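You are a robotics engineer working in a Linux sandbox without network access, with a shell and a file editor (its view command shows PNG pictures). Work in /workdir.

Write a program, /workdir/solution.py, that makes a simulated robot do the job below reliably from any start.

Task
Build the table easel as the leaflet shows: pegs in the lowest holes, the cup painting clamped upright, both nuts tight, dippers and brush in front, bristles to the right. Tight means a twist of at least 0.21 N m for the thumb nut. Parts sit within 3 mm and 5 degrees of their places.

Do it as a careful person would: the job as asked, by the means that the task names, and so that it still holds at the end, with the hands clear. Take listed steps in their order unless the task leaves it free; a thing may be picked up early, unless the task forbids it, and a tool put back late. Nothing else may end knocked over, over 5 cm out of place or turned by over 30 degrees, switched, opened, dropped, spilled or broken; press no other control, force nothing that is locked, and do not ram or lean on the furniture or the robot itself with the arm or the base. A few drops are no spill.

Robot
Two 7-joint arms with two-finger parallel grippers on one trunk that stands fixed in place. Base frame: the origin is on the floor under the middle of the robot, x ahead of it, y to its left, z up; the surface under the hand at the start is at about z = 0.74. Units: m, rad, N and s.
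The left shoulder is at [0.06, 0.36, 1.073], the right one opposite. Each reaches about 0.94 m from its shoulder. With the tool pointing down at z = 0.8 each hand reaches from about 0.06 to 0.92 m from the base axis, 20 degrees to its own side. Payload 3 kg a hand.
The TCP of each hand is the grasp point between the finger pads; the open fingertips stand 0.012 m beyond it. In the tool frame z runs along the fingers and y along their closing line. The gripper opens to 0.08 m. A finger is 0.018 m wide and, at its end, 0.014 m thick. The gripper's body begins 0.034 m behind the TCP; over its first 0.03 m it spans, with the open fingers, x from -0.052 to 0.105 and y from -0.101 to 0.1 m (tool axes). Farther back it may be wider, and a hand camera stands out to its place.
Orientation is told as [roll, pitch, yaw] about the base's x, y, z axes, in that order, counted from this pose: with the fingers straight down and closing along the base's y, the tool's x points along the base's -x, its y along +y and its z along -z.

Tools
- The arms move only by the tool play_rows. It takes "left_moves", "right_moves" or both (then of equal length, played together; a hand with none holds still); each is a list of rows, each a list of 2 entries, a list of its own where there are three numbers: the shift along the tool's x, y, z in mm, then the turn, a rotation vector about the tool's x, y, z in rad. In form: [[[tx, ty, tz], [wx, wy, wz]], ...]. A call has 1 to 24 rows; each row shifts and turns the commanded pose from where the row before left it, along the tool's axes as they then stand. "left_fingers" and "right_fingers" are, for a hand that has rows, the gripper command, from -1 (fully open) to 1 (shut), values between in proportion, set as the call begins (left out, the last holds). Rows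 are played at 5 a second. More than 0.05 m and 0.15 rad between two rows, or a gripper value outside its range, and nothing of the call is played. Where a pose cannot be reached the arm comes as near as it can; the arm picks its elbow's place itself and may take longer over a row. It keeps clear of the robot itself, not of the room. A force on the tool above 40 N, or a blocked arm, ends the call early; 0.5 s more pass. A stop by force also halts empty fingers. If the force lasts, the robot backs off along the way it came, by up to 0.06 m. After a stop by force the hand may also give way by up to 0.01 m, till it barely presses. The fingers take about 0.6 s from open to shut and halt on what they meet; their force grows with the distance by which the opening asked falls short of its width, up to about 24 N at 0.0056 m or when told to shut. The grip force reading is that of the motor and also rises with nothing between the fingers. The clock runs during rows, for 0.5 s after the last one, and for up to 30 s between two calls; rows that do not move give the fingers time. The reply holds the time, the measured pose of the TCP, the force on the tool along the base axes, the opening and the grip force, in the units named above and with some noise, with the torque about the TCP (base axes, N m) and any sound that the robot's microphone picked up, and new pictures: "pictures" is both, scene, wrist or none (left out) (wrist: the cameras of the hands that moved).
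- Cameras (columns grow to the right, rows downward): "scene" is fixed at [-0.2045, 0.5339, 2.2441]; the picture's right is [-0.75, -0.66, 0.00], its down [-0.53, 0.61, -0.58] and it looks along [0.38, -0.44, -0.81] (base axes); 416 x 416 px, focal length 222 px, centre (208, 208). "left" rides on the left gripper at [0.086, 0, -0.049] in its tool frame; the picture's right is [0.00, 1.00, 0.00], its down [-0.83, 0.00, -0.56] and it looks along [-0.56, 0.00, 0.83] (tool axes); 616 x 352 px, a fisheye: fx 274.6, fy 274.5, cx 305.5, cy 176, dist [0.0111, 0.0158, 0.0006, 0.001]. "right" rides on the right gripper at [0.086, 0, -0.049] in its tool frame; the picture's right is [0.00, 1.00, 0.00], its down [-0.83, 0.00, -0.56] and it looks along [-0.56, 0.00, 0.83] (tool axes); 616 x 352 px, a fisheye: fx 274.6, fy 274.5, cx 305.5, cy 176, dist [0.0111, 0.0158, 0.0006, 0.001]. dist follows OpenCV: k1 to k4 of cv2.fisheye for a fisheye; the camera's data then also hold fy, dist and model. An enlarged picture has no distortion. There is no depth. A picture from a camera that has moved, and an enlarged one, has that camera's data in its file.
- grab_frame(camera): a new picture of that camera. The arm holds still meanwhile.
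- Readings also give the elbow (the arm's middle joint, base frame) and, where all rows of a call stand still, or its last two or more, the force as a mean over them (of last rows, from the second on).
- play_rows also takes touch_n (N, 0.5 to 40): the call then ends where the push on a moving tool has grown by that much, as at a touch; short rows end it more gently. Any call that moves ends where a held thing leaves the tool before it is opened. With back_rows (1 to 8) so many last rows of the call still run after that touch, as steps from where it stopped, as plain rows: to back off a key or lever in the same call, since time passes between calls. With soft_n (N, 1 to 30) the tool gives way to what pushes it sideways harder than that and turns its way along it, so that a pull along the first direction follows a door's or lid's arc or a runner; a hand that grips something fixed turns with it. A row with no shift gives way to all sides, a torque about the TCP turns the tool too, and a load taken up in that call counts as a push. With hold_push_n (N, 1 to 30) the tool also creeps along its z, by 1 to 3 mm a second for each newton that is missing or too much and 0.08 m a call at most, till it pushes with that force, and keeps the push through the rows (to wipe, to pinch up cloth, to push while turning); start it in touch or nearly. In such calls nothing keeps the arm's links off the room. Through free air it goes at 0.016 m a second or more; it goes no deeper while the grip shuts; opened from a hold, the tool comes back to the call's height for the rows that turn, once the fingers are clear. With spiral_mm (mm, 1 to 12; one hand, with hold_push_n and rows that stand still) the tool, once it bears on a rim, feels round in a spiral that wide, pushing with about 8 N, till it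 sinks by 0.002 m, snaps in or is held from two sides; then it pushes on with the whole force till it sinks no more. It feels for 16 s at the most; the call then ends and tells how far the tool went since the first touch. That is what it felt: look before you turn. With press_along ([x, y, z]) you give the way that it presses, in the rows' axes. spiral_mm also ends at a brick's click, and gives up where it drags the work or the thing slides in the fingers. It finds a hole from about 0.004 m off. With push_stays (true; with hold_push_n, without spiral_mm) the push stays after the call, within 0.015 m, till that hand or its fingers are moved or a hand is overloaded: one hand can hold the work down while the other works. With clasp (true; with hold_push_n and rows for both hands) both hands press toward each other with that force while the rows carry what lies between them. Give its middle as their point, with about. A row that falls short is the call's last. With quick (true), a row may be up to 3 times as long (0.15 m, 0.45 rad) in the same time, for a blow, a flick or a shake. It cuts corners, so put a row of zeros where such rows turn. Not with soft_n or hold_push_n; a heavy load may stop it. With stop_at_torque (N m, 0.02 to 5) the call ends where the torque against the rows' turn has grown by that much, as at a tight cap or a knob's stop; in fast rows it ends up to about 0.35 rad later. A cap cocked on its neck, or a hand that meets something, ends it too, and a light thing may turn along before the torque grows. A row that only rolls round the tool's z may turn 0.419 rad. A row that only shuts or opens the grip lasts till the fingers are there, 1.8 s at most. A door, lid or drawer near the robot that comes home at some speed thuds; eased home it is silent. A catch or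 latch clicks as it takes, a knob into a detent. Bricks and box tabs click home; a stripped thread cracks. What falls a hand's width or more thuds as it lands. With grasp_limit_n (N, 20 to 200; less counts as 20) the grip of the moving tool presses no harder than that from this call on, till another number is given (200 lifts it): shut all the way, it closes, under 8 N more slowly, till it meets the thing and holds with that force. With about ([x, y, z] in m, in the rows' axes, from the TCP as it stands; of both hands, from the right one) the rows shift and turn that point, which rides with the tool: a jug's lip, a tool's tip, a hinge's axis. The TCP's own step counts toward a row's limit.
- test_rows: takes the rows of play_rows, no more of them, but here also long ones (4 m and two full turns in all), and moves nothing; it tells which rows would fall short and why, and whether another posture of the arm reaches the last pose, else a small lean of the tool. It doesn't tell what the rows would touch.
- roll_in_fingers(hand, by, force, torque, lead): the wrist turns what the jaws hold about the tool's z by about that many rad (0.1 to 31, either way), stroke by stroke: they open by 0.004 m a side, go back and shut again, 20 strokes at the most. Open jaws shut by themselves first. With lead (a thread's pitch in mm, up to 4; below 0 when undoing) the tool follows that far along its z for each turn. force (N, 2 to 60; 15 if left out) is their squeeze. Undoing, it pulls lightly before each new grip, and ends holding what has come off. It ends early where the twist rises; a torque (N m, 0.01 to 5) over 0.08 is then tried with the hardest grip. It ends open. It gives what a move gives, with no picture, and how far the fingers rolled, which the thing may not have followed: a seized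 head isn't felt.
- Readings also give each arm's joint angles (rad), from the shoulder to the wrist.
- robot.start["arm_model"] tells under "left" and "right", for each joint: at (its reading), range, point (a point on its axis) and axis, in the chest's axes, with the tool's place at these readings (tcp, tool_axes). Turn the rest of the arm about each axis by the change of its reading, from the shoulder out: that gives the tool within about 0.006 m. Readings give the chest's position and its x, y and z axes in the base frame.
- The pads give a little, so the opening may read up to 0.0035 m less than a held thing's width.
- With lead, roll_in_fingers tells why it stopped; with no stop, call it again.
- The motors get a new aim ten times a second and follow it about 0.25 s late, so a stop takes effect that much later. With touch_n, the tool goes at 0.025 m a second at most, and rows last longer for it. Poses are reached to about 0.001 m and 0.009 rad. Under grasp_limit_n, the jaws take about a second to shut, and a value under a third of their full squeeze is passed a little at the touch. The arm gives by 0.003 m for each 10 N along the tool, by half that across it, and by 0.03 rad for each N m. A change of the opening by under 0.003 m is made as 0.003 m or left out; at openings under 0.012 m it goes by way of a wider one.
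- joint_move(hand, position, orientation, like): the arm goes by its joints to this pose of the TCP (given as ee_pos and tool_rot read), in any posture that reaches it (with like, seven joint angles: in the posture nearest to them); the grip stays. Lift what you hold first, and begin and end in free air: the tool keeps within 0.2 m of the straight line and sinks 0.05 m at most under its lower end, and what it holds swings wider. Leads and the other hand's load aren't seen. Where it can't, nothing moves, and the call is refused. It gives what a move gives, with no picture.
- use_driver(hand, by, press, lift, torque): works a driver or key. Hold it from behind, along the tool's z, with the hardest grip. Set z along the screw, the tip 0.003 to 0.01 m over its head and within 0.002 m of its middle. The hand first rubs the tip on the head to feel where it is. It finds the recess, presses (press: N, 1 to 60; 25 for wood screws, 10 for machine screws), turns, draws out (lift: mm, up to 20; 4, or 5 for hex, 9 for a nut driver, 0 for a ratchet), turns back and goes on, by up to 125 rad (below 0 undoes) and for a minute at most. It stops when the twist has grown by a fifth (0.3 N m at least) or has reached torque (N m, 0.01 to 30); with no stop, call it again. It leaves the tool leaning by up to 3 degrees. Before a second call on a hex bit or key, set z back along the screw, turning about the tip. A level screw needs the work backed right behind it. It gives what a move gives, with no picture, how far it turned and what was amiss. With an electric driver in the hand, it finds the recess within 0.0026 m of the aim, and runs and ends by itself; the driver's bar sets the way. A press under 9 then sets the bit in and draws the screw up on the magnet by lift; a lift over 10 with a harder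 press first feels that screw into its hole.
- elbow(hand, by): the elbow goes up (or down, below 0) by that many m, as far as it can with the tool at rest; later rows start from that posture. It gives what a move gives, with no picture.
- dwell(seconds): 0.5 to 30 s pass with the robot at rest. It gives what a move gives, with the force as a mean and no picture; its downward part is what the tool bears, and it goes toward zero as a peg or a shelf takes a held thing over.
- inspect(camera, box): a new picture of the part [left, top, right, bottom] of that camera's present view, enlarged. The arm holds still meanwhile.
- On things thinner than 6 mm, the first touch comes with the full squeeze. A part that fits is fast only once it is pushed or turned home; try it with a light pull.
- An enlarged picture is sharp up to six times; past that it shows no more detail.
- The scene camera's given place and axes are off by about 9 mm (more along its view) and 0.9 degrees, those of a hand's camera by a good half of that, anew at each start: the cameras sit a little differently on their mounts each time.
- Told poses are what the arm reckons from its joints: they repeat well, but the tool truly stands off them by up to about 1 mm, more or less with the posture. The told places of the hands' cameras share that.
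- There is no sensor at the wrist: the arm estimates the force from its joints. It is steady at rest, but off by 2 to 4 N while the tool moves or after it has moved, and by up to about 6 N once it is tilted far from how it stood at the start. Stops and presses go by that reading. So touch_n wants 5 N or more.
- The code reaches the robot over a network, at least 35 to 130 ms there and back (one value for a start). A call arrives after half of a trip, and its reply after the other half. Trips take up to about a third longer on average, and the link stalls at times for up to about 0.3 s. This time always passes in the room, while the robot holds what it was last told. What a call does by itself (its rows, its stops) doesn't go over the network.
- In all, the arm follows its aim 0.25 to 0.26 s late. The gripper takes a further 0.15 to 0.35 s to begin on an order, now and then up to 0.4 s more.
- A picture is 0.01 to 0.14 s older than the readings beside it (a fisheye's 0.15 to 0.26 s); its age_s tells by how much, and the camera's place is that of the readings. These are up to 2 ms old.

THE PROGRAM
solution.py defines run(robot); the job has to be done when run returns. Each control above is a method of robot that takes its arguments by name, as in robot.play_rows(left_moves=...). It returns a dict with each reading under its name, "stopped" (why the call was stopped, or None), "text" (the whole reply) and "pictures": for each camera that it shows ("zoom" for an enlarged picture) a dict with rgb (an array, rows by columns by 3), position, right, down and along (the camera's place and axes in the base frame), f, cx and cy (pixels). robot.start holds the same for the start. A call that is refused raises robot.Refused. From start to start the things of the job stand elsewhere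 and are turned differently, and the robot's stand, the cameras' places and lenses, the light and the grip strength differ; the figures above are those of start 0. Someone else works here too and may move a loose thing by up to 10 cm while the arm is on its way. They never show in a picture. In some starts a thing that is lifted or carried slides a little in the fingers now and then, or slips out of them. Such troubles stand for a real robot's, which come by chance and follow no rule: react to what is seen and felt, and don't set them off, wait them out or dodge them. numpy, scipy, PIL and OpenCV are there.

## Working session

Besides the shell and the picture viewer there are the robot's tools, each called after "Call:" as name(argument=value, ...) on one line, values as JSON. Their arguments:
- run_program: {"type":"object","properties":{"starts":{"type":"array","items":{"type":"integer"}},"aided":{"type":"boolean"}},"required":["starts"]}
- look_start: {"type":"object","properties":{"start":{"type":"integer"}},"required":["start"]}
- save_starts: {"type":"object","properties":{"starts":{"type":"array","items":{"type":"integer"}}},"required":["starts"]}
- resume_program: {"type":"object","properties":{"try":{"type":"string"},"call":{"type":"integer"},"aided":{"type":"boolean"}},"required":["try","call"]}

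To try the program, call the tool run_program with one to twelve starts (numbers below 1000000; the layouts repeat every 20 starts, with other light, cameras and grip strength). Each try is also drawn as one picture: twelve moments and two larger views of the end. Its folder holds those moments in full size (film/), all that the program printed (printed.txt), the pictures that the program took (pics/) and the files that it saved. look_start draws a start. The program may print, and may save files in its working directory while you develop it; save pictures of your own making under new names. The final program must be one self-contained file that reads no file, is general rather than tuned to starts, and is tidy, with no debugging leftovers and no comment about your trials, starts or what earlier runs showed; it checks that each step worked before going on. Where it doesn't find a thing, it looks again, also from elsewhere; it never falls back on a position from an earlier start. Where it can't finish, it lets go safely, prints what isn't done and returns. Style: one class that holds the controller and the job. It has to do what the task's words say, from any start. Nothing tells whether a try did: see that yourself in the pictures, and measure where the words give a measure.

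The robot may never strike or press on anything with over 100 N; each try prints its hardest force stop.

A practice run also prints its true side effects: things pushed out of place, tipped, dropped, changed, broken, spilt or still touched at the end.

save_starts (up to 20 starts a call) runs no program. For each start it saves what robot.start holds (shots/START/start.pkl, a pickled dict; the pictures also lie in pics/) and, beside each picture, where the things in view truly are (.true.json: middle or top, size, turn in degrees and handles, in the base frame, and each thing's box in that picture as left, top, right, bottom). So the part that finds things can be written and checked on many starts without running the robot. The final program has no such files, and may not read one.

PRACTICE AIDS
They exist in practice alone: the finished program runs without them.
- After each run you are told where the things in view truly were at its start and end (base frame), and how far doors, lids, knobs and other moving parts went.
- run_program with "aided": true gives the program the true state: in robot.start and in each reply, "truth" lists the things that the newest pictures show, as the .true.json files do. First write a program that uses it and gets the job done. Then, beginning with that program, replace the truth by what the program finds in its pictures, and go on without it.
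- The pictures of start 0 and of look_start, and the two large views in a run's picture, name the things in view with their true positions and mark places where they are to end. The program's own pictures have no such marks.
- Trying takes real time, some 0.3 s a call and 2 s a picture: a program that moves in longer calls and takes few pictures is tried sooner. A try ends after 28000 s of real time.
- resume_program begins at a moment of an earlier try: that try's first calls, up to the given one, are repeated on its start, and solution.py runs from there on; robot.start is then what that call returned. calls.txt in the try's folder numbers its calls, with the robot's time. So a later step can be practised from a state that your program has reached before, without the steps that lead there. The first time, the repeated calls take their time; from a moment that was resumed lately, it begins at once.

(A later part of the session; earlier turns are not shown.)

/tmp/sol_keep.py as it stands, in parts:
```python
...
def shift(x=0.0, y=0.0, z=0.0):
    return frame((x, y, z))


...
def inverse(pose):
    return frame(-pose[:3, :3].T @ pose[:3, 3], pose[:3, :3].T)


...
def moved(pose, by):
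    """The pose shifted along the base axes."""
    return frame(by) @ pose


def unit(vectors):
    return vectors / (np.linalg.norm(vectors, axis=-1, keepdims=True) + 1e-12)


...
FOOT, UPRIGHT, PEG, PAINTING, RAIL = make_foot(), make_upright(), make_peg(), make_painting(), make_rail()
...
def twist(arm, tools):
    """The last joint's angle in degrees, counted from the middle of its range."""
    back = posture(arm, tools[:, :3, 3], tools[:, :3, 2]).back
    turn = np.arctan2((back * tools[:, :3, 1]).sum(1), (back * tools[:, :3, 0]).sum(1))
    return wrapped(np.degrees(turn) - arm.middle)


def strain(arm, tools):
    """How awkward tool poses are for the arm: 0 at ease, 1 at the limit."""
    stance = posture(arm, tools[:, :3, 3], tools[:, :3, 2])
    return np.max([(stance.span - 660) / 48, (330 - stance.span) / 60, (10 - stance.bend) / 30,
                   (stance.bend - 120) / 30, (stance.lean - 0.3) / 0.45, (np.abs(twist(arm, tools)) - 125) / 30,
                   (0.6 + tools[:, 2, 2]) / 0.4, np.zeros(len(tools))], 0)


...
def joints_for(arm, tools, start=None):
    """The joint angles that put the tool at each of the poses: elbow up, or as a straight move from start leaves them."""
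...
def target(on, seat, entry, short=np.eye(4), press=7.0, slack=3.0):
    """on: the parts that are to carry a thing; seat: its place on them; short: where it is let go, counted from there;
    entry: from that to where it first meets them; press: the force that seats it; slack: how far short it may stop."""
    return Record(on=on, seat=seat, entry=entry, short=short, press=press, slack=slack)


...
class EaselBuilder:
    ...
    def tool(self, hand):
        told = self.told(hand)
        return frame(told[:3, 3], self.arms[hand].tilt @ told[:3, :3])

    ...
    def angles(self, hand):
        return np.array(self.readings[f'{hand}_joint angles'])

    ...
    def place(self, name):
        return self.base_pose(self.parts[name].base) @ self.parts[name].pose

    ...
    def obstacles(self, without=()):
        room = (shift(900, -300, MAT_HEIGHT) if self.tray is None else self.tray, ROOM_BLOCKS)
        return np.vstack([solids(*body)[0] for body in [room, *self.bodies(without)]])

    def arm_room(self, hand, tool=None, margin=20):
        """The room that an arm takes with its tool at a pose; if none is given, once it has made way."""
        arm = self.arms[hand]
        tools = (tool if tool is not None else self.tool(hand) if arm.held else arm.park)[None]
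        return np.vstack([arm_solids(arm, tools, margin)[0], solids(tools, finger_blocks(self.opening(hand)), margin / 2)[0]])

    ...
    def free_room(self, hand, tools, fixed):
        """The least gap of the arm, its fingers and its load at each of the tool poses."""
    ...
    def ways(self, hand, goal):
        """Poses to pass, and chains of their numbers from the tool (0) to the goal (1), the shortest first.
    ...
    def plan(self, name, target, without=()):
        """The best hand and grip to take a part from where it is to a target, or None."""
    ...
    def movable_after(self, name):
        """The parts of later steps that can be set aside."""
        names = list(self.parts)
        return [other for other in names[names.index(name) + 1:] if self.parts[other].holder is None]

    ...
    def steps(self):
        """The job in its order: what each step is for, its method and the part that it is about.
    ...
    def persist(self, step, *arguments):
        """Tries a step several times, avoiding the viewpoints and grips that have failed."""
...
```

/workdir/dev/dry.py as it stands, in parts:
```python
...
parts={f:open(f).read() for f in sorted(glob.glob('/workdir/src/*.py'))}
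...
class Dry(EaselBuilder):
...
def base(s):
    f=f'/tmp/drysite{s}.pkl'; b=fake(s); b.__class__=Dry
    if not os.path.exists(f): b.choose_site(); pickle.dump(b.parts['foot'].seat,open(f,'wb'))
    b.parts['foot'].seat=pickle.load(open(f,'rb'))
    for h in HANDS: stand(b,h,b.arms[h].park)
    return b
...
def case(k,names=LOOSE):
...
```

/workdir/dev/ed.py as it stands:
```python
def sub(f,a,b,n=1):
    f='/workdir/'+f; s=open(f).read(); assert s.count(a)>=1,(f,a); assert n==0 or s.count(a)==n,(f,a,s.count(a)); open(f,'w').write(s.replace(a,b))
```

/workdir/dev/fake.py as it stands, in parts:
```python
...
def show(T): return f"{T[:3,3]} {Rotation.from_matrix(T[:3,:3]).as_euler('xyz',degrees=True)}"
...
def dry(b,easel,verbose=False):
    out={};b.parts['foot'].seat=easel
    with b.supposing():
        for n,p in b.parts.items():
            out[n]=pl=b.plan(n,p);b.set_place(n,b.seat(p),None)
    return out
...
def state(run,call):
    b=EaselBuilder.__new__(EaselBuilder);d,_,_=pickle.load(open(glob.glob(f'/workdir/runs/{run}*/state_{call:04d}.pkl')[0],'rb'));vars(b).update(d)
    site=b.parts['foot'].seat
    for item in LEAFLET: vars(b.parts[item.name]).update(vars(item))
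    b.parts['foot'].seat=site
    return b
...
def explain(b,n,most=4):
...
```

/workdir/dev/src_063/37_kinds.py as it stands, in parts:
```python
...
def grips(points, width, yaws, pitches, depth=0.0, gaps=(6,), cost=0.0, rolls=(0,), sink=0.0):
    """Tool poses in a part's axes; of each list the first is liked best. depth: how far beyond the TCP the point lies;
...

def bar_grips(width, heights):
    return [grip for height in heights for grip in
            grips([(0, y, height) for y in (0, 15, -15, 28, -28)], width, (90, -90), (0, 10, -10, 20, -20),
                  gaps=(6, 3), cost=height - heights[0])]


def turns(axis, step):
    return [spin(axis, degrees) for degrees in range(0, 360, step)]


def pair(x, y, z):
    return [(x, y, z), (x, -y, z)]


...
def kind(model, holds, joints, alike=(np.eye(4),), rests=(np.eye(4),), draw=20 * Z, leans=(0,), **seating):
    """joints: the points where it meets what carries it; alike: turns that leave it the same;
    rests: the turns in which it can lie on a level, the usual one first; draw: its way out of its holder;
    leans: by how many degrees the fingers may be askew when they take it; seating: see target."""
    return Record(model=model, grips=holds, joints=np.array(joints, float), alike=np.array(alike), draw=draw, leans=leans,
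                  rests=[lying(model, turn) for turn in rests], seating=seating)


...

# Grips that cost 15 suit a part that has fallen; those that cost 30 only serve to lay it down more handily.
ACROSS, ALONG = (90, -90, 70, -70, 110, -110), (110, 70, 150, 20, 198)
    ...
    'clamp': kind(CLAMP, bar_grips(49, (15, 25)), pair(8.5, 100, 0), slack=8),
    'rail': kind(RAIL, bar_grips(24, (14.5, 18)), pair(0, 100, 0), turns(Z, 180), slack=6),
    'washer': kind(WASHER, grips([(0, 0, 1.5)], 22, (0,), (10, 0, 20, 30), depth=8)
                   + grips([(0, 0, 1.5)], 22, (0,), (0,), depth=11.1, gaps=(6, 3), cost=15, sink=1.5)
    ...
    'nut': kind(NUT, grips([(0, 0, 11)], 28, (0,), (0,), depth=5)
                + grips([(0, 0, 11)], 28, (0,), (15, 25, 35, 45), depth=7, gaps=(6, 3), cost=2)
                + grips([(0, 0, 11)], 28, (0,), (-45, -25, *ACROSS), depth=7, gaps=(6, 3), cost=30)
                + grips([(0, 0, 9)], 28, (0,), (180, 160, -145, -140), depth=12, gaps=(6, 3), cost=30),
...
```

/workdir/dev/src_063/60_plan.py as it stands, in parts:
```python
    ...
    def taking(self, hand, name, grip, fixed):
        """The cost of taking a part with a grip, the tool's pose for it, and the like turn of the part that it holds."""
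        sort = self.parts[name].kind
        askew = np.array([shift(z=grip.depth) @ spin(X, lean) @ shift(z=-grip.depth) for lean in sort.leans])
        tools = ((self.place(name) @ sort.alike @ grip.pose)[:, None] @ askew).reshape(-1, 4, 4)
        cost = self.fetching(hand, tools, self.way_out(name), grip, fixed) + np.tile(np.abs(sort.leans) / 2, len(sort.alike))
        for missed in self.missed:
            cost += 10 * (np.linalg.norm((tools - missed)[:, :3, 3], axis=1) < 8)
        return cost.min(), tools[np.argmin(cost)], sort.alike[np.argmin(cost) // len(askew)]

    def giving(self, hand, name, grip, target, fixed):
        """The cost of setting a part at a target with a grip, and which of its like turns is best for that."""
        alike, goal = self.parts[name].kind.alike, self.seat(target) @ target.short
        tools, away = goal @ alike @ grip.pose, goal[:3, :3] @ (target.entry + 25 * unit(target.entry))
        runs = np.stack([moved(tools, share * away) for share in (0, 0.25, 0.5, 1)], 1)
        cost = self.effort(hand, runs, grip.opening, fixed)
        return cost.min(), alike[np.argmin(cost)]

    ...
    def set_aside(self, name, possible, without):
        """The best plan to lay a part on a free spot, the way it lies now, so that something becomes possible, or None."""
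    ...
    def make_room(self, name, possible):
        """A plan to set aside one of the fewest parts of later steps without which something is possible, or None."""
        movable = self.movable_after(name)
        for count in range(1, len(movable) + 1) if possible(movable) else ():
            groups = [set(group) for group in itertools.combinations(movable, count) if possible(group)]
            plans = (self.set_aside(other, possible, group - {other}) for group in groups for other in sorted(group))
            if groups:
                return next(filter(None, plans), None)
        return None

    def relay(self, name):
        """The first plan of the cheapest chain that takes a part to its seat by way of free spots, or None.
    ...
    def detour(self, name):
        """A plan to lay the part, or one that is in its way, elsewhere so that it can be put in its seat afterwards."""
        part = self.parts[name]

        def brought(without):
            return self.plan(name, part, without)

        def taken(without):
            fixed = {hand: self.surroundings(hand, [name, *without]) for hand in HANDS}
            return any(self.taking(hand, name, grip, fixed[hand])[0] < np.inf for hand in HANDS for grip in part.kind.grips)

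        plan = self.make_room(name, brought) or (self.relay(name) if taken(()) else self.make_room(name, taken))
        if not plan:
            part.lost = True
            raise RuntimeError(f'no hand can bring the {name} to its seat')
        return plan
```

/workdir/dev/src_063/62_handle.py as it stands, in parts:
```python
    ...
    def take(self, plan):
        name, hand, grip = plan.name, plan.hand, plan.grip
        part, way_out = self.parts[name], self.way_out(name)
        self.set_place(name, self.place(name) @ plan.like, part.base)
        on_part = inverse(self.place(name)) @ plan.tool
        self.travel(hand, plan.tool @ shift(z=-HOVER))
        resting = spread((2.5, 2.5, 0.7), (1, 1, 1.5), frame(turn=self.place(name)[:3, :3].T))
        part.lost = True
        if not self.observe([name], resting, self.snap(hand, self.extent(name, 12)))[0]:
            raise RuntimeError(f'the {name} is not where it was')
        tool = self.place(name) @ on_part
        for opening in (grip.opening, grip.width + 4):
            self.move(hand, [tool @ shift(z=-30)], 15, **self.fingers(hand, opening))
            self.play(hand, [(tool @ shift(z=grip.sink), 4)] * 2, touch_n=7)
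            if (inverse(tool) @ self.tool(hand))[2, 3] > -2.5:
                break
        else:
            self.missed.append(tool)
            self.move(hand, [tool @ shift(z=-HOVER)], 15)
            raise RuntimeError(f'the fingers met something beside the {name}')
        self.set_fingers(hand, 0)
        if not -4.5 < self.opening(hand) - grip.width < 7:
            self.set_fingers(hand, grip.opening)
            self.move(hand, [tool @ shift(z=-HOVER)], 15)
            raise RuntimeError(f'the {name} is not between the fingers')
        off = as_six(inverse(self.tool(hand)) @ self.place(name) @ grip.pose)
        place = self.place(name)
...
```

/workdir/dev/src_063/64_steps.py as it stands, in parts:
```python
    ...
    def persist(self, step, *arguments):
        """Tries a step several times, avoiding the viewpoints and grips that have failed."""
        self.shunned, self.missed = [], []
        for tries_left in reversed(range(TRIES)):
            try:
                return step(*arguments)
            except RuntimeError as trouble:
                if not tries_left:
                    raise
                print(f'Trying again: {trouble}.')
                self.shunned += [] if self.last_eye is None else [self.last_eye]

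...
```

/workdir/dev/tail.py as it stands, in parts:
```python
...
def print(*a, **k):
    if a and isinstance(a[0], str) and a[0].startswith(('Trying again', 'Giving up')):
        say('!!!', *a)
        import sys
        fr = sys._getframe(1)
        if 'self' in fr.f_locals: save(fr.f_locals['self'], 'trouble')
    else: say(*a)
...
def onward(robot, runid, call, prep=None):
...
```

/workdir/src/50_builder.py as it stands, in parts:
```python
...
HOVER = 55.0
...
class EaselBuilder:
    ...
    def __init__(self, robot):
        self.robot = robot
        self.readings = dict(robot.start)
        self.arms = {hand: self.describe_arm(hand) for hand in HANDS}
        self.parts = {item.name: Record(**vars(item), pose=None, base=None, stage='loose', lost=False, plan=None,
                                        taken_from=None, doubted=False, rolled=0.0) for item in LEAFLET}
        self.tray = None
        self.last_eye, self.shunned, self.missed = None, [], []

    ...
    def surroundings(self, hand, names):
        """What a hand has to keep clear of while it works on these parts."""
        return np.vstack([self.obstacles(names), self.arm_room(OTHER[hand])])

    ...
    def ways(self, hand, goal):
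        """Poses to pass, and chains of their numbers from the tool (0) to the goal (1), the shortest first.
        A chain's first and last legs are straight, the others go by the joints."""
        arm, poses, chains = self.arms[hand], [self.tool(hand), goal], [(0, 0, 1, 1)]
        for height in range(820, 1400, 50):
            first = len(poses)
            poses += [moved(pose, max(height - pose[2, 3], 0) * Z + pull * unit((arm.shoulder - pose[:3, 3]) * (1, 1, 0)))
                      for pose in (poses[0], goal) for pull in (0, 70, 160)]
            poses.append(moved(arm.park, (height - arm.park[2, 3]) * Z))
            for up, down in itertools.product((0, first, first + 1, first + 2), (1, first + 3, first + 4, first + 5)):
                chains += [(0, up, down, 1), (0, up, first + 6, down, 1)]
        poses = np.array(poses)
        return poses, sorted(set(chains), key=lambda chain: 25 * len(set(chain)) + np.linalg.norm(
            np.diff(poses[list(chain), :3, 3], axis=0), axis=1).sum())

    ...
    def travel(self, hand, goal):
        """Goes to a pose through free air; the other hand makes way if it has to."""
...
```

```bash
cd /workdir; ps aux | grep dry.py | head -3; wc -l /tmp/dry0.txt; tail -2 /tmp/dry0.txt; cat > /tmp/t9.py <<'P'
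__name__='x'
exec(open('/workdir/dev/dry.py').read())
b=state('065_start259',373); n='right nut'; part=b.parts[n]; plan=part.plan; hand=plan.hand; arm=b.arms[hand]
goal=b.goal(plan,32)@inverse(part.pose)
fixed=np.vstack([b.obstacles([n]), b.arm_room('left', b.tool('left'))])
poses,chains=b.ways(hand,goal)
joints=joints_for(arm,poses); room=b.free_room(hand,poses,fixed); st=strain(arm,poses)
print('angles',b.angles(hand))
for i in [0,1]+list(range(2,60)): print(i,poses[i,:3,3].round(),poses[i,:3,2],'tw %.0f strain %.2f room %.0f'%(twist(arm,poses[i:i+1])[0],st[i],room[i]),joints[i])
P
python3 /tmp/t9.py 2>&1 | cut -c1-200
```

```text
agent      375  0.0  0.0   7696  3196 ?        S    09:18   0:00 timeout 3400 python3 dev/dry.py range(0,400)
agent      820  0.0  0.0   4320  2644 ?        S    09:39   0:00 grep dry.py
295 /tmp/dry0.txt
293 foot [ 58. -76.] ok ('foot:l3',)  1s
294 foot [ 18. -10.] ok ('foot:l1',)  1s
angles [0.12 1.02 0.16 1.31 0.89 0.85 1.15]
0 [774. -93. 798.] [ 0.01  0.71 -0.71] tw -149 strain 0.88 room 7 [0.06 1.03 0.24 1.31 0.8  0.83 1.18]
1 [ 748.  -43. 1041.] [ 0.71 -0.03 -0.71] tw 110 strain 0.19 room 25 [ 0.59  0.45 -0.18  1.75 -0.87  0.35 -1.91]
2 [774. -93. 820.] [ 0.01  0.71 -0.71] tw -149 strain 0.88 room -1 [0.07 0.98 0.23 1.34 0.81 0.85 1.2 ]
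3 [ 709. -117.  820.] [ 0.01  0.71 -0.71] tw -147 strain 0.88 room 17 [0.04 0.78 0.22 1.68 0.96 0.77 1.02]
4 [ 624. -149.  820.] [ 0.01  0.71 -0.71] tw -144 strain 0.89 room 28 [0.05 0.58 0.18 2.02 1.15 0.75 0.8 ]
5 [ 748.  -43. 1041.] [ 0.71 -0.03 -0.71] tw 110 strain 0.19 room 25 [ 0.59  0.45 -0.18  1.75 -0.87  0.35 -1.91]
6 [ 684.  -72. 1041.] [ 0.71 -0.03 -0.71] tw 109 strain 0.21 room 40 [ 0.52  0.26 -0.11  2.   -1.1   0.33 -1.71]
7 [ 603. -110. 1041.] [ 0.71 -0.03 -0.71] tw 108 strain 0.35 room 40 [ 0.41  0.02 -0.01  2.29 -1.29  0.32 -1.53]
8 [ 410. -403.  820.] [ 0.  0. -1.] tw -38 strain 1.02 room 40 [-0.12  0.06 -0.    2.86 -0.    0.22 -0.12]
9 [774. -93. 870.] [ 0.01  0.71 -0.71] tw -149 strain 0.88 room 1 [0.08 0.88 0.21 1.38 0.81 0.89 1.24]
10 [ 709. -117.  870.] [ 0.01  0.71 -0.71] tw -147 strain 0.88 room 21 [0.06 0.68 0.19 1.72 0.95 0.83 1.07]
11 [ 624. -149.  870.] [ 0.01  0.71 -0.71] tw -144 strain 0.89 room 40 [0.08 0.47 0.14 2.05 1.11 0.8  0.89]
12 [ 748.  -43. 1041.] [ 0.71 -0.03 -0.71] tw 110 strain 0.19 room 25 [ 0.59  0.45 -0.18  1.75 -0.87  0.35 -1.91]
13 [ 684.  -72. 1041.] [ 0.71 -0.03 -0.71] tw 109 strain 0.21 room 40 [ 0.52  0.26 -0.11  2.   -1.1   0.33 -1.71]
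14 [ 603. -110. 1041.] [ 0.71 -0.03 -0.71] tw 108 strain 0.35 room 40 [ 0.41  0.02 -0.01  2.29 -1.29  0.32 -1.53]
15 [ 410. -403.  870.] [ 0.  0. -1.] tw -38 strain 1.09 room 40 [-0.12 -0.14  0.    2.88 -0.    0.41 -0.12]
16 [774. -93. 920.] [ 0.01  0.71 -0.71] tw -149 strain 0.88 room 14 [0.09 0.8  0.19 1.39 0.81 0.95 1.29]
17 [ 709. -117.  920.] [ 0.01  0.71 -0.71] tw -147 strain 0.88 room 20 [0.08 0.59 0.16 1.73 0.94 0.89 1.14]
18 [ 624. -149.  920.] [ 0.01  0.71 -0.71] tw -144 strain 0.89 room 40 [0.11 0.36 0.1  2.07 1.07 0.86 0.97]
19 [ 748.  -43. 1041.] [ 0.71 -0.03 -0.71] tw 110 strain 0.19 room 25 [ 0.59  0.45 -0.18  1.75 -0.87  0.35 -1.91]
20 [ 684.  -72. 1041.] [ 0.71 -0.03 -0.71] tw 109 strain 0.21 room 40 [ 0.52  0.26 -0.11  2.   -1.1   0.33 -1.71]
21 [ 603. -110. 1041.] [ 0.71 -0.03 -0.71] tw 108 strain 0.35 room 40 [ 0.41  0.02 -0.01  2.29 -1.29  0.32 -1.53]
22 [ 410. -403.  920.] [ 0.  0. -1.] tw -38 strain 1.00 room 40 [-0.12 -0.31  0.    2.86 -0.    0.6  -0.12]
23 [774. -93. 970.] [ 0.01  0.71 -0.71] tw -149 strain 0.88 room 8 [0.1  0.73 0.17 1.39 0.8  1.   1.34]
24 [ 709. -117.  970.] [ 0.01  0.71 -0.71] tw -147 strain 0.88 room 21 [0.1  0.51 0.13 1.73 0.91 0.95 1.2 ]
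25 [ 624. -149.  970.] [ 0.01  0.71 -0.71] tw -144 strain 0.89 room 40 [0.12 0.27 0.07 2.07 1.02 0.92 1.06]
26 [ 748.  -43. 1041.] [ 0.71 -0.03 -0.71] tw 110 strain 0.19 room 25 [ 0.59  0.45 -0.18  1.75 -0.87  0.35 -1.91]
27 [ 684.  -72. 1041.] [ 0.71 -0.03 -0.71] tw 109 strain 0.21 room 40 [ 0.52  0.26 -0.11  2.   -1.1   0.33 -1.71]
28 [ 603. -110. 1041.] [ 0.71 -0.03 -0.71] tw 108 strain 0.35 room 40 [ 0.41  0.02 -0.01  2.29 -1.29  0.32 -1.53]
29 [ 410. -403.  970.] [ 0.  0. -1.] tw -38 strain 0.76 room 40 [-0.12 -0.45  0.    2.82 -0.    0.78 -0.12]
30 [ 774.  -93. 1020.] [ 0.01  0.71 -0.71] tw -149 strain 0.88 room 20 [0.1  0.67 0.15 1.36 0.78 1.07 1.4 ]
31 [ 709. -117. 1020.] [ 0.01  0.71 -0.71] tw -147 strain 0.88 room 40 [0.11 0.44 0.11 1.71 0.88 1.01 1.28]
32 [ 624. -149. 1020.] [ 0.01  0.71 -0.71] tw -144 strain 0.89 room 40 [0.14 0.19 0.05 2.06 0.97 0.98 1.15]
33 [ 748.  -43. 1041.] [ 0.71 -0.03 -0.71] tw 110 strain 0.19 room 25 [ 0.59  0.45 -0.18  1.75 -0.87  0.35 -1.91]
34 [ 684.  -72. 1041.] [ 0.71 -0.03 -0.71] tw 109 strain 0.21 room 40 [ 0.52  0.26 -0.11  2.   -1.1   0.33 -1.71]
35 [ 603. -110. 1041.] [ 0.71 -0.03 -0.71] tw 108 strain 0.35 room 40 [ 0.41  0.02 -0.01  2.29 -1.29  0.32 -1.53]
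36 [ 410. -403. 1020.] [ 0.  0. -1.] tw -38 strain 0.40 room 40 [-0.12 -0.55  0.    2.75 -0.    0.94 -0.12]
37 [ 774.  -93. 1070.] [ 0.01  0.71 -0.71] tw -149 strain 0.88 room 40 [0.11 0.62 0.14 1.32 0.77 1.14 1.47]
38 [ 709. -117. 1070.] [ 0.01  0.71 -0.71] tw -147 strain 0.88 room 40 [0.11 0.38 0.09 1.67 0.85 1.08 1.35]
39 [ 624. -149. 1070.] [ 0.01  0.71 -0.71] tw -144 strain 0.89 room 40 [0.14 0.12 0.03 2.02 0.92 1.05 1.24]
40 [ 748.  -43. 1070.] [ 0.71 -0.03 -0.71] tw 110 strain 0.19 room 40 [ 0.57  0.41 -0.16  1.74 -0.81  0.39 -1.98]
41 [ 684.  -72. 1070.] [ 0.71 -0.03 -0.71] tw 109 strain 0.21 room 40 [ 0.51  0.21 -0.09  2.   -1.01  0.36 -1.81]
42 [ 603. -110. 1070.] [ 0.71 -0.03 -0.71] tw 108 strain 0.24 room 40 [ 0.4  -0.03  0.01  2.3  -1.16  0.34 -1.67]
43 [ 410. -403. 1070.] [ 0.  0. -1.] tw -38 strain 0.00 room 40 [-0.12 -0.61  0.    2.66 -0.    1.1  -0.12]
44 [ 774.  -93. 1120.] [ 0.01  0.71 -0.71] tw -149 strain 0.88 room 40 [0.11 0.6  0.13 1.24 0.74 1.22 1.54]
45 [ 709. -117. 1120.] [ 0.01  0.71 -0.71] tw -147 strain 0.88 room 40 [0.12 0.34 0.08 1.61 0.82 1.15 1.42]
46 [ 624. -149. 1120.] [ 0.01  0.71 -0.71] tw -144 strain 0.89 room 40 [0.15 0.07 0.02 1.97 0.88 1.13 1.32]
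47 [ 748.  -43. 1120.] [ 0.71 -0.03 -0.71] tw 110 strain 0.19 room 40 [ 0.55  0.35 -0.12  1.71 -0.72  0.47 -2.09]
48 [ 684.  -72. 1120.] [ 0.71 -0.03 -0.71] tw 109 strain 0.21 room 40 [ 0.49  0.15 -0.06  1.98 -0.87  0.43 -1.96]
49 [ 603. -110. 1120.] [ 0.71 -0.03 -0.71] tw 108 strain 0.24 room 40 [ 0.38 -0.11  0.05  2.28 -0.95  0.4  -1.87]
50 [ 410. -403. 1120.] [ 0.  0. -1.] tw -38 strain 0.00 room 40 [-0.12 -0.65  0.    2.55 -0.    1.24 -0.12]
51 [ 774.  -93. 1170.] [ 0.01  0.71 -0.71] tw -149 strain 0.88 room 40 [0.11 0.59 0.12 1.13 0.72 1.3  1.62]
52 [ 709. -117. 1170.] [ 0.01  0.71 -0.71] tw -147 strain 0.88 room 40 [0.12 0.32 0.07 1.53 0.8  1.23 1.5 ]
53 [ 624. -149. 1170.] [ 0.01  0.71 -0.71] tw -144 strain 0.89 room 40 [0.15 0.04 0.01 1.9  0.84 1.2  1.41]
54 [ 748.  -43. 1170.] [ 0.71 -0.03 -0.71] tw 110 strain 0.19 room 40 [ 0.54  0.31 -0.09  1.65 -0.64  0.56 -2.19]
55 [ 684.  -72. 1170.] [ 0.71 -0.03 -0.71] tw 109 strain 0.21 room 40 [ 0.49  0.1  -0.03  1.93 -0.75  0.51 -2.09]
56 [ 603. -110. 1170.] [ 0.71 -0.03 -0.71] tw 108 strain 0.24 room 40 [ 0.39 -0.17  0.06  2.24 -0.79  0.48 -2.04]
57 [ 410. -403. 1170.] [ 0.  0. -1.] tw -38 strain 0.00 room 40 [-0.12 -0.66  0.    2.43 -0.    1.37 -0.12]
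58 [ 774.  -93. 1220.] [ 0.01  0.71 -0.71] tw -149 strain 0.88 room 40 [0.11 0.62 0.13 0.97 0.7  1.41 1.71]
59 [ 709. -117. 1220.] [ 0.01  0.71 -0.71] tw -147 strain 0.88 room 40 [0.11 0.31 0.07 1.42 0.77 1.32 1.58]
```

```bash
cd /workdir; wc -l /tmp/dry0.txt; tail -3 /tmp/dry0.txt | cut -c1-200; pkill -f dry.py; cat > /tmp/t10.py <<'P'
__name__='x'
exec(open('/workdir/dev/dry.py').read())
import faulthandler; faulthandler.dump_traceback_later(60,exit=True)
b,n=case(295); print(n,show(b.place(n)),(inverse(b.parts['foot'].seat)@b.place(n))[:2,3],flush=True)
_t=Dry.take
def take(s,p): print('take',p.name,p.hand,p.cost,show(p.target.seat),flush=True); _t(s,p)
Dry.take=take
b.persist(b.install,n)
P
python3 /tmp/t10.py 2>&1 | cut -c1-200 | head -40; sort -t' ' -k1,1 /tmp/dry0.txt | awk '{t=$NF; sub("s","",t); if (t+0>15) print}' | cut -c1-200
```

```text
295 /tmp/dry0.txt
292 left dipper [-128. -300.] ok ('left dipper:r0',)  1s
293 foot [ 58. -76.] ok ('foot:l3',)  1s
294 foot [ 18. -10.] ok ('foot:l1',)  1s
ledge [687.03 312.86 752.  ] [ 0.   0.  -5.6] [139.14 234.39]
Timeout (0:01:00)!
Thread 0x00007fb828d2c780 (most recent call first):
  File "sol", line 468 in posture
  File "sol", line 490 in strain
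  File "sol", line 1261 in effort
  File "sol", line 1273 in fetching
  File "sol", line 1280 in taking
  File "sol", line 1308 in plan
  File "sol", line 1393 in set_aside
  File "sol", line 1405 in <genexpr>
  File "sol", line 1407 in make_room
  File "sol", line 1439 in detour
  File "sol", line 1717 in install
  File "sol", line 1743 in persist
  File "/tmp/t10.py", line 8 in <module>
118 rail [263. 152.] FAIL no hand can bring the rail to its seat () {'no hand can bring the rail to its seat.'} 16s
```

```bash
cd /workdir; python3 - <<'P'
exec(open('/workdir/dev/ed.py').read())
sub('src/60_plan.py','''            plans = (self.set_aside(other, possible, group - {other}) for group in groups for other in sorted(group))
''','''            plans = (self.set_aside(other, possible, group - {other}) for group in groups for other in sorted(group)
                     if self.can_take(other))
''')
sub('src/60_plan.py','''        part = self.parts[name]

        def brought(without):
            return self.plan(name, part, without)

        def taken(without):
            fixed = {hand: self.surroundings(hand, [name, *without]) for hand in HANDS}
            return any(self.taking(hand, name, grip, fixed[hand])[0] < np.inf for hand in HANDS for grip in part.kind.grips)

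        plan = self.make_room(name, brought) or (self.relay(name) if taken(()) else self.make_room(name, taken))
''','''        part = self.parts[name]
        brought, taken = functools.partial(self.plan, name, part), functools.partial(self.can_take, name)
        plan = self.make_room(name, brought) or (self.relay(name) if taken() else self.make_room(name, taken))
''')
sub('src/60_plan.py','''    def giving(self''','''    def can_take(self, name, without=()):
        fixed = {hand: self.surroundings(hand, [name, *without]) for hand in HANDS}
        return any(self.taking(hand, name, grip, fixed[hand])[0] < np.inf
                   for hand in HANDS for grip in self.parts[name].kind.grips)

    def giving(self''')
sub('src/60_plan.py','''        for missed in self.missed:
            cost += 10 * (np.linalg.norm((tools - missed)[:, :3, 3], axis=1) < 8)
''','''        for tried in self.tried:
            cost += 10 * (np.linalg.norm(((tools - tried) @ shift(z=-HOVER))[:, :3, 3], axis=1) < 8)
''')
sub('src/62_handle.py','''        self.travel(hand, plan.tool @ shift(z=-HOVER))
''','''        self.tried.append(plan.tool)
        self.travel(hand, plan.tool @ shift(z=-HOVER))
''')
sub('src/62_handle.py','''            self.missed.append(tool)
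''','')
sub('src/64_steps.py','self.shunned, self.missed = [], []','self.shunned, self.tried = [], []')
sub('src/50_builder.py','self.last_eye, self.shunned, self.missed = None, [], []','self.last_eye, self.shunned, self.tried = None, [], []')
sub('src/50_builder.py','''        for height in range(820, 1400, 50):
            first = len(poses)
            poses += [moved(pose, max(height - pose[2, 3], 0) * Z + pull * unit((arm.shoulder - pose[:3, 3]) * (1, 1, 0)))
                      for pose in (poses[0], goal) for pull in (0, 70, 160)]
            poses.append(moved(arm.park, (height - arm.park[2, 3]) * Z))
            for up, down in itertools.product((0, first, first + 1, first + 2), (1, first + 3, first + 4, first + 5)):
                chains += [(0, up, down, 1), (0, up, first + 6, down, 1)]
''','''        for height in range(820, 1400, 50):
            first = len(poses)
            for end in poses[:2]:
                inward = unit((arm.shoulder - end[:3, 3]) * (1, 1, 0))
                poses += [moved(end, max(height - end[2, 3], 0) * Z + pull)
                          for pull in (0, 70 * inward, 160 * inward, end[:3, 2] * (-100, -100, 0))]
            poses.append(moved(arm.park, (height - arm.park[2, 3]) * Z))
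            for up, down in itertools.product((0, *range(first, first + 4)), (1, *range(first + 4, first + 8))):
                chains += [(0, up, down, 1), (0, up, first + 8, down, 1)]
''')
sub('src/37_kinds.py','''(0,), (15, 25, 35, 45), depth=7, gaps=(6, 3), cost=2)
                + grips([(0, 0, 11)], 28, (0,), (-45, -25, *ACROSS)''','''(0,), (15, 20, 25, 30, 33, 45), depth=7, gaps=(6, 3), cost=2)
                + grips([(0, 0, 11)], 28, (0,), (-25, -35, -45, *ACROSS)''')
sub('src/37_kinds.py','''def bar_grips(width, heights):
    return [grip for height in heights for grip in
            grips([(0, y, height) for y in (0, 15, -15, 28, -28)], width, (90, -90), (0, 10, -10, 20, -20),
                  gaps=(6, 3), cost=height - heights[0])]
''','''def bar_grips(width, heights, spots=(0, 15, -15, 28, -28), cost=0):
    return [grip for height in heights for grip in
            grips([(0, y, height) for y in spots], width, (90, -90), (0, 10, -10, 20, -20),
                  gaps=(6, 3), cost=cost + height - heights[0])]
''')
sub('src/37_kinds.py','''    'rail': kind(RAIL, bar_grips(24, (14.5, 18)), pair(0, 100, 0), turns(Z, 180), slack=6),
''','''    'rail': kind(RAIL, bar_grips(24, (14.5, 18)) + bar_grips(24, (14.5,), (45, 62, -45, -62), cost=15),
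                 pair(0, 100, 0), turns(Z, 180), slack=6),
''')
P
grep -n "missed" src/*.py; (timeout 900 python3 dev/dry.py '[58,87,109,165,253,279]' > /tmp/dry1.txt 2>&1 &); timeout 500 python3 dev/dry.py '[118,256,261,295]' 2>&1 | cut -c1-250; cat /tmp/dry1.txt | cut -c1-250
```

```text
118 rail [263. 152.] ok ('rail:l20',)  2s
256 rail [146. 151.] FAIL no hand can bring the rail to its seat () {'no hand can bring the rail to its seat.'} 12s
261 rail [232.  99.] FAIL no hand can bring the rail to its seat () {'no hand can bring the rail to its seat.'} 12s
295 ledge [139. 234.] FAIL no hand can bring the ledge to its seat () {'no hand can bring the ledge to its seat.'} 30s
58 right nut [  10. -144.] ok ('right nut:r18',)  3s
87 right nut [  48. -151.] ok ('right nut:r44',)  3s
109 right nut [  37. -156.] FAIL no hand can bring the right nut to its seat () {'no hand can bring the right nut to its seat.'} 8s
165 right nut [  33. -171.] ok ('right nut:r11',)  2s
253 right nut [  37. -179.] ok ('right nut:r11',)  2s
279 right nut [  35. -172.] ok ('right nut:r12',)  2s
```

```bash
cd /workdir; cat > /tmp/t8.py <<'P'
__name__='x'
exec(open('/workdir/dev/dry.py').read())
for k in (109,256,261,295):
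    b,n=case(k); print('==',k,'site',show(b.parts['foot'].seat),'tray',show(b.tray))
    for m in ['ledge','clamp','rail']:
        if b.parts[m].stage!='done': print('   ',m,show(inverse(b.tray)@b.place(m)),b.can_take(m),b.can_take(m,b.movable_after(m)))
    explain(b,n,4)
    if k==295:
        for m in ('clamp','rail'): explain(b,m,2)
P
python3 /tmp/t8.py 2>&1 | cut -c1-220 | grep -v "strain [3-9]"
```

```text
== 109 site [664. 105. 752.] [ 0.  0. 30.] tray [ 879. -185.  752.] [0. 0. 0.]
right nut [773.91 -12.16 752.  ] [ 0.    0.   -2.13] x [ 1.   -0.04  0.  ] z [0. 0. 1.] tray [-105.09  172.84    0.  ]
  left w28 o34 d7 dir [ 0.52  0.48 -0.71] take inf give 1 strain 0.89 [(-11.1, 'body1', 'ledge'), (-4.9, 'body1', 'foot'), (-2.3, 'body2', 'ledge'), (-2.2, 'fing', 'foot')]
  left w28 o34 d7 dir [ 0.52  0.48 -0.71] take inf give 0 strain 0.89 [(-16.6, 'camera', 'tray'), (-11.1, 'body1', 'ledge'), (-5.6, 'camera', 'room'), (-4.9, 'body1', 'foot')]
  left w28 o34 d7 dir [ 0.42  0.39 -0.82] take inf give 1 strain 0.85 [(-20.5, 'body1', 'ledge'), (-5.6, 'body2', 'ledge'), (-5.0, 'body1', 'right peg'), (-1.9, 'fing', 'foot')]
  left w28 o40 d7 dir [ 0.38  0.6  -0.71] take inf give 1 strain 1.56 [(-4.9, 'body1', 'foot'), (-2.6, 'body1', 'ledge'), (0.8, 'fing', 'foot'), (1.1, 'body1', 'tray')]
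  right w28 o40 d7 dir [ 0.16  0.52 -0.84] take inf give 0 strain 0.31 [(-0.9, 'body1', 'ledge'), (1.9, 'fing', 'tray'), (1.9, 'fing', 'tray'), (3.9, 'body1', 'foot')]
  right w28 o34 d7 dir [ 0.16  0.52 -0.84] take inf give 0 strain 0.31 [(-0.9, 'body1', 'ledge'), (1.9, 'fing', 'tray'), (1.9, 'fing', 'tray'), (3.9, 'body1', 'foot')]
  right w28 o40 d7 dir [ 0.03  0.71 -0.71] take inf give 1 strain 1.14 [(1.1, 'fing', 'tray'), (1.1, 'fing', 'tray'), (5.4, 'blackbox', 'tray')]
  right w28 o34 d7 dir [ 0.03  0.71 -0.71] take inf give 1 strain 1.14 [(1.1, 'fing', 'tray'), (1.1, 'fing', 'tray'), (5.4, 'blackbox', 'tray')]
== 256 site [667.07 -11.67 752.  ] [ 0.  0. -5.] tray [ 849. -399.  752.] [ 0.  0. -5.]
    rail [-69.11 520.79   0.  ] [ 0.    0.   -1.48] False False
rail [825.54 125.83 752.  ] [ 0.    0.   -6.48] x [ 0.99 -0.11  0.  ] z [0. 0. 1.] tray [-69.11 520.79   0.  ]
  left w24 o30 d0.0 dir [-0.04 -0.34 -0.94] take inf give 6 strain 1.00 [(0.1, 'fing', 'tray'), (0.1, 'fing', 'tray'), (0.1, 'fing', 'tray'), (1.7, 'fing', 'tray')]
  left w24 o30 d0.0 dir [-0.04 -0.34 -0.94] take inf give 6 strain 1.00 [(0.1, 'fing', 'tray'), (0.1, 'fing', 'tray'), (0.1, 'fing', 'tray'), (1.7, 'fing', 'tray')]
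  left w24 o30 d0.0 dir [-0.04 -0.34 -0.94] take inf give 1 strain 1.00 [(0.1, 'fing', 'tray'), (0.1, 'fing', 'tray'), (0.1, 'fing', 'tray'), (1.7, 'fing', 'tray')]
  left w24 o30 d0.0 dir [-0.04 -0.34 -0.94] take inf give 1 strain 1.00 [(0.1, 'fing', 'tray'), (0.1, 'fing', 'tray'), (0.1, 'fing', 'tray'), (1.7, 'fing', 'tray')]
  right w24 o36 d0.0 dir [ 0.02  0.17 -0.98] take inf give 0 strain 2.27 [(-63.0, 'disc', 'clamp'), (-58.7, 'disc', 'left upright'), (-53.3, 'wrist2', 'clamp'), (-46.9, 'disc', 'painting')]
  right w24 o30 d0.0 dir [ 0.02  0.17 -0.98] take inf give 0 strain 2.27 [(-63.0, 'disc', 'clamp'), (-58.7, 'disc', 'left upright'), (-53.3, 'wrist2', 'clamp'), (-46.9, 'disc', 'painting')]
  right w24 o36 d0.0 dir [ 0.02  0.17 -0.98] take inf give inf strain 2.27 [(-63.0, 'disc', 'clamp'), (-58.7, 'disc', 'left upright'), (-53.3, 'wrist2', 'clamp'), (-46.9, 'disc', 'painting')]
  right w24 o30 d0.0 dir [ 0.02  0.17 -0.98] take inf give inf strain 2.27 [(-63.0, 'disc', 'clamp'), (-58.7, 'disc', 'left upright'), (-53.3, 'wrist2', 'clamp'), (-46.9, 'disc', 'painting')]
== 261 site [676.84   5.56 752.  ] [ 0.  0. 25.] tray [ 864. -322.  752.] [ 0.  0. -5.]
    rail [-63.04 511.59   0.  ] [ 0.    0.   -6.53] False False
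rail [845.78 193.14 752.  ] [  0.     0.   -11.53] x [ 0.98 -0.2   0.  ] z [0. 0. 1.] tray [-63.04 511.59   0.  ]
  left w24 o36 d0.0 dir [-0.07 -0.34 -0.94] take inf give 11 strain 1.37 [(4.7, 'disc', 'clamp'), (8.6, 'camera', 'tray')]
  left w24 o30 d0.0 dir [-0.07 -0.34 -0.94] take inf give 11 strain 1.37 [(4.7, 'disc', 'clamp'), (8.6, 'camera', 'tray')]
  left w24 o36 d0.0 dir [-0.07 -0.34 -0.94] take inf give inf strain 1.37 [(4.7, 'disc', 'clamp')]
  left w24 o30 d0.0 dir [-0.07 -0.34 -0.94] take inf give inf strain 1.37 [(4.7, 'disc', 'clamp')]
== 295 site [669.47  40.85 752.  ] [ 0.  0. 27.] tray [ 869. -260.  752.] [ 0.  0. -3.]
    ledge [-211.7   562.55    0.  ] [ 0.   0.  -2.6] False True
    clamp [-149.34  595.      0.  ] [0. 0. 0.] False False
    rail [-77.23 594.77   0.  ] [0. 0. 0.] True True
ledge [687.03 312.86 752.  ] [ 0.   0.  -5.6] x [ 1.  -0.1  0. ] z [0. 0. 1.] tray [-211.7   562.55    0.  ]
  left w54 o66 d0.0 dir [ 0.  0. -1.] take inf give inf strain 0.29 [(-4.5, 'fing', 'clamp')]
  left w54 o60 d0.0 dir [ 0.  0. -1.] take inf give inf strain 0.29 [(-4.5, 'fing', 'clamp')]
  left w54 o66 d0.0 dir [-0. -0. -1.] take inf give inf strain 0.00 [(-4.5, 'fing', 'clamp')]
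  left w54 o60 d0.0 dir [-0. -0. -1.] take inf give inf strain 0.00 [(-4.5, 'fing', 'clamp')]
  right w54 o60 d0.0 dir [ 0.03  0.34 -0.94] take inf give inf strain 2.46 [(-31.8, 'wrist2', 'left upright'), (-6.0, 'fing', 'clamp')]
  right w54 o60 d0.0 dir [ 0.03  0.34 -0.94] take inf give inf strain 2.46 [(-31.8, 'wrist2', 'left upright'), (-6.0, 'fing', 'clamp')]
  right w54 o66 d0.0 dir [ 0.03  0.34 -0.94] take inf give inf strain 2.26 [(-38.9, 'wrist2', 'left upright'), (-6.9, 'fing', 'clamp'), (2.1, 'wrist1', 'left upright'), (2.7, 'camera', 'left upright')]
  right w54 o60 d0.0 dir [ 0.03  0.34 -0.94] take inf give inf strain 2.26 [(-38.9, 'wrist2', 'left upright'), (-5.4, 'fing', 'clamp'), (2.1, 'wrist1', 'left upright'), (2.7, 'camera', 'left upright')]
clamp [751. 342. 752.] [ 0.  0. -3.] x [ 1.   -0.05  0.  ] z [0. 0. 1.] tray [-149.34  595.      0.  ]
  left w49 o55 d0.0 dir [-0.02 -0.34 -0.94] take inf give inf strain 0.15 [(-6.8, 'fing', 'ledge')]
  left w49 o55 d0.0 dir [-0.02 -0.34 -0.94] take inf give inf strain 0.09 [(-6.8, 'fing', 'ledge')]
rail [823. 338. 752.] [ 0.  0. -3.] x [ 1.   -0.05  0.  ] z [0. 0. 1.] tray [-77.23 594.77   0.  ]
  left w24 o36 d0.0 dir [ 0.  0. -1.] take 2 give 0 strain 0.47 [(2.5, 'fing', 'tray'), (2.5, 'fing', 'tray')]
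  left w24 o30 d0.0 dir [ 0.  0. -1.] take 2 give 0 strain 0.47 [(2.5, 'fing', 'tray'), (2.5, 'fing', 'tray')]
```

```bash
cd /workdir; cat > /tmp/t11.py <<'P'
__name__='x'
exec(open('/workdir/dev/dry.py').read())
for s in range(20):
    b=base(s); t=time.time(); out=io.StringIO(); log=[]
    with contextlib.redirect_stdout(out):
        try:
            for _,step,*a in b.steps():
                b.takes=(); b.persist(step,*a); log+=[x.split(':')[1] for x in b.takes]
            b.persist(b.withdraw); res='ok'
        except RuntimeError as e: res=f'FAIL {a} {e}'
    print(s,res,' '.join(log),set(out.getvalue().split('\n'))-{''} or '',f'{time.time()-t:.0f}s',flush=True)
P
(timeout 1500 python3 dev/dry.py 'range(300,560)' > /tmp/dry2.txt 2>&1 &); timeout 570 python3 /tmp/t11.py 2>&1 | cut -c1-220; wc -l /tmp/dry2.txt; grep -v " ok " /tmp/dry2.txt | cut -c1-200; grep " ok " /tmp/dry2.txt | grep "{" | cut -c1-220
```

```text
0 ok l0 l10 l2 r14 r13 l7 r16 l1 l1 r3 r7 r2 r3 r0 r0 l8  24s
1 ok r1 l9 l2 r14 r13 l11 r9 l2 l5 r1 r1 r2 r2 r0 r0 r13  24s
2 ok r4 l10 l3 r14 r17 r21 r14 l5 l4 r1 r0 r1 r0 r0 r0 r12  24s
3 ok r1 l9 l2 r14 r13 l8 r14 l2 l2 r1 r2 r2 r2 r0 r0 r12  23s
4 ok l0 l10 l2 r15 r13 l7 r10 l2 l1 r1 r1 r2 r2 r0 r0 l10  24s
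5 ok l1 l10 l2 r15 r13 l8 r16 l1 l2 r3 r6 r2 r3 r0 r0 l8  24s
6 ok r2 l10 l2 r14 r13 l8 r9 l2 l3 r1 r1 r0 r1 r0 r0 r13  21s
7 ok r0 l8 l1 r14 r13 l9 r16 l2 l3 r1 r2 r1 r3 r0 r0 r11  26s
8 ok l1 l10 l2 r14 r13 l7 r14 l1 l1 r1 r2 r2 r2 r0 r0 r11  24s
9 ok l1 l10 l2 r14 r34 l7 r15 l1 l1 r3 r7 r2 r3 r0 r0 l8  25s
10 ok r0 l10 l2 r15 r13 l7 r8 l1 l4 r1 r1 r1 r2 r0 r0 l10  26s
11 ok r5 l10 l2 r14 r13 l5 l8 r14 l1 l1 r1 r2 r2 r2 r0 r0 r11  28s
12 ok l1 l9 l2 r15 r13 l10 r13 l1 l4 r2 r7 r2 r3 r0 r0 l8  23s
13 ok l6 l10 l2 r14 r13 l14 l8 r11 l1 l1 r1 r1 r2 r2 r0 r0 r12  42s
14 ok l1 l10 l2 r14 r13 l7 r20 l1 l7 r4 r6 r2 r3 r0 r0 l9  25s
15 ok l1 l9 l2 r14 r13 l7 r10 l1 l2 r1 r2 r2 r2 r0 r0 l10  23s
16 ok r0 l5 l1 r15 r14 l9 r8 l3 l9 r0 r1 r0 r2 r0 r0 r13  25s
17 ok r0 l8 l1 r15 r13 l9 r15 l2 l3 r0 r2 r0 r2 r0 r0 r12  24s
18 ok r0 l10 l2 r15 r13 l7 r7 l1 l1 r1 r1 r0 r2 r0 r0 l9  25s
19 ok r1 l9 l2 r15 r13 l8 r11 l5 l4 r1 r2 r2 r2 r0 r0 l12  24s
260 /tmp/dry2.txt
314 rail [180.  29.] FAIL no hand can bring the rail to its seat () {'no hand can bring the rail to its seat.'} 20s
359 rail [265. 130.] FAIL no hand can bring the rail to its seat () {'no hand can bring the rail to its seat.'} 15s
373 right nut [  47. -156.] FAIL no hand can bring the right nut to its seat () {'no hand can bring the right nut to its seat.'} 6s
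521 ledge [128. 261.] FAIL no hand can bring the ledge to its seat () {'no hand can bring the ledge to its seat.'} 48s
556 rail [129. 183.] FAIL no hand can bring the rail to its seat () {'no hand can bring the rail to its seat.'} 21s
```

```bash
cd /workdir; cat > /tmp/t12.py <<'P'
__name__='x'
exec(open('/workdir/dev/dry.py').read())
for k in (256,261,314,359,556):
    b,n=case(k); print('==',k,show(b.place(n)),(inverse(b.tray)@b.place(n))[:2,3])
    ok=[]
    fixed={h:b.surroundings(h,[n]) for h in HANDS}
    for y in (0,28,-28,45,-45,62,-62,80,-80,100,-100):
        for p in (0,10,-10,20,-20,30,-30,40,-40):
            for g in grips([(0,y,14.5+(abs(p)>25)*1.5)],24,(90,),(p,),gaps=(3,)):
                for h in HANDS:
                    c=b.taking(h,n,g,fixed[h])[0]
                    if c<np.inf: ok.append((h[0],y,p,round(c),b.giving(h,n,g,b.parts[n],fixed[h])[0].round()))
    print([(a,y,p,c,float(m)) for a,y,p,c,m in ok][:14])
for k in (109,373):
    b,n=case(k); print('==',k,show(b.place(n))); ok=[]
    fixed={h:b.surroundings(h,[n]) for h in HANDS}
    for d in (3,5,7):
      for p in range(-50,55,5):
        for yaw in (0,5,10):
            for g in grips([(0,0,11)],28,(yaw,),(p,),depth=d,gaps=(3,)):
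                for h in HANDS:
                    c=b.taking(h,n,g,fixed[h])[0]
                    if c<np.inf: ok.append((h[0],d,p,yaw,round(c)))
    print(ok[:20])
P
python3 /tmp/t12.py 2>&1 | cut -c1-420
```

```text
== 256 [825.54 125.83 752.  ] [ 0.    0.   -6.48] [-69.11 520.79]
[]
== 261 [845.78 193.14 752.  ] [  0.     0.   -11.53] [-63.04 511.59]
[]
== 314 [809.06 212.25 752.  ] [0.  0.  5.8] [-73.86 404.67]
[('l', 28, -40, 11, inf), ('l', 45, -40, 11, inf), ('l', 62, -30, 8, inf), ('l', 62, -40, 11, inf), ('l', -62, 30, 8, 4.0), ('l', 80, -30, 8, inf), ('l', 80, -40, 14, inf), ('l', -80, 30, 8, 1.0), ('l', 100, -30, 8, inf), ('l', -100, 30, 8, 0.0)]
== 359 [854.04 264.05 752.  ] [ 0.    0.   12.15] [-50.04 535.17]
[('l', 80, 0, 4, inf), ('l', 80, 10, 12, 2.0), ('l', 80, -10, 9, inf), ('l', 80, -30, 8, inf), ('l', -80, 0, 4, 0.0), ('l', -80, 10, 9, 0.0), ('l', -80, -10, 12, 0.0), ('l', -80, 30, 8, 1.0), ('l', 100, 0, 4, inf), ('l', 100, 10, 11, 5.0), ('l', 100, -10, 9, inf), ('l', 100, -30, 8, inf), ('l', -100, 0, 3, 0.0), ('l', -100, 10, 8, 0.0)]
== 556 [811.64 159.87 752.  ] [  0.     0.   -21.08] [-85.93 553.49]
[]
== 109 [773.91 -12.16 752.  ] [ 0.    0.   -2.13]
[]
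== 373 [784.72 -97.63 752.  ] [ 0.    0.   32.76]
[]
```

```bash
cd /workdir; python3 - <<'P'
exec(open('/workdir/dev/ed.py').read())
sub('src/37_kinds.py','''def bar_grips(width, heights, spots=(0, 15, -15, 28, -28), cost=0):
    return [grip for height in heights for grip in
            grips([(0, y, height) for y in spots], width, (90, -90), (0, 10, -10, 20, -20),
                  gaps=(6, 3), cost=cost + height - heights[0])]
''','''def bar_grips(width, heights):
    return [grip for height in heights for grip in
            grips([(0, y, height) for y in (0, 15, -15, 28, -28)], width, (90, -90), (0, 10, -10, 20, -20),
                  gaps=(6, 3), cost=height - heights[0])]
''')
sub('src/37_kinds.py','''    'rail': kind(RAIL, bar_grips(24, (14.5, 18)) + bar_grips(24, (14.5,), (45, 62, -45, -62), cost=15),
''','''    'rail': kind(RAIL, bar_grips(24, (14.5, 18))
                 + grips([(0, y, 16) for y in (45, 62, 80)], 24, (90, -90), (0, 15, -15, 30, -30), gaps=(6, 3), cost=15),
''')
sub('src/37_kinds.py','# Grips that cost 15 suit a part that has fallen; those','# Grips that cost 15 suit a part that has fallen or is hemmed in;\n# those')
P
timeout 300 python3 dev/dry.py '[118,314,359,58,87]' 2>&1 | cut -c1-200
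cat > dev/e1.py <<'P'
def run(robot): onward(robot, '065_start259', 363)
P
dev/build.sh e1.py; tail -3 runs/065_start259/calls.txt; grep -n "^36[2-5] " runs/065_start259/calls.txt; grep "STATE trouble" runs/065_start259/log.txt
```

```text
118 rail [263. 152.] ok ('rail:l17',)  2s
314 rail [180.  29.] ok ('rail:l28',)  2s
359 rail [265. 130.] ok ('rail:l24',)  2s
58 right nut [  10. -144.] ok ('right nut:r18',)  3s
87 right nut [  48. -151.] ok ('right nut:r44',)  3s
372 664.0 s play_rows
373 666.3 s play_rows
374 670.8 s joint_move
362:362 650.4 s joint_move
363:363 652.0 s play_rows
364:364 652.0 s inspect
365:365 654.3 s joint_move
[363] === STATE trouble robot time 652.0 real 1076
[373] === STATE trouble robot time 670.8 real 1104
```

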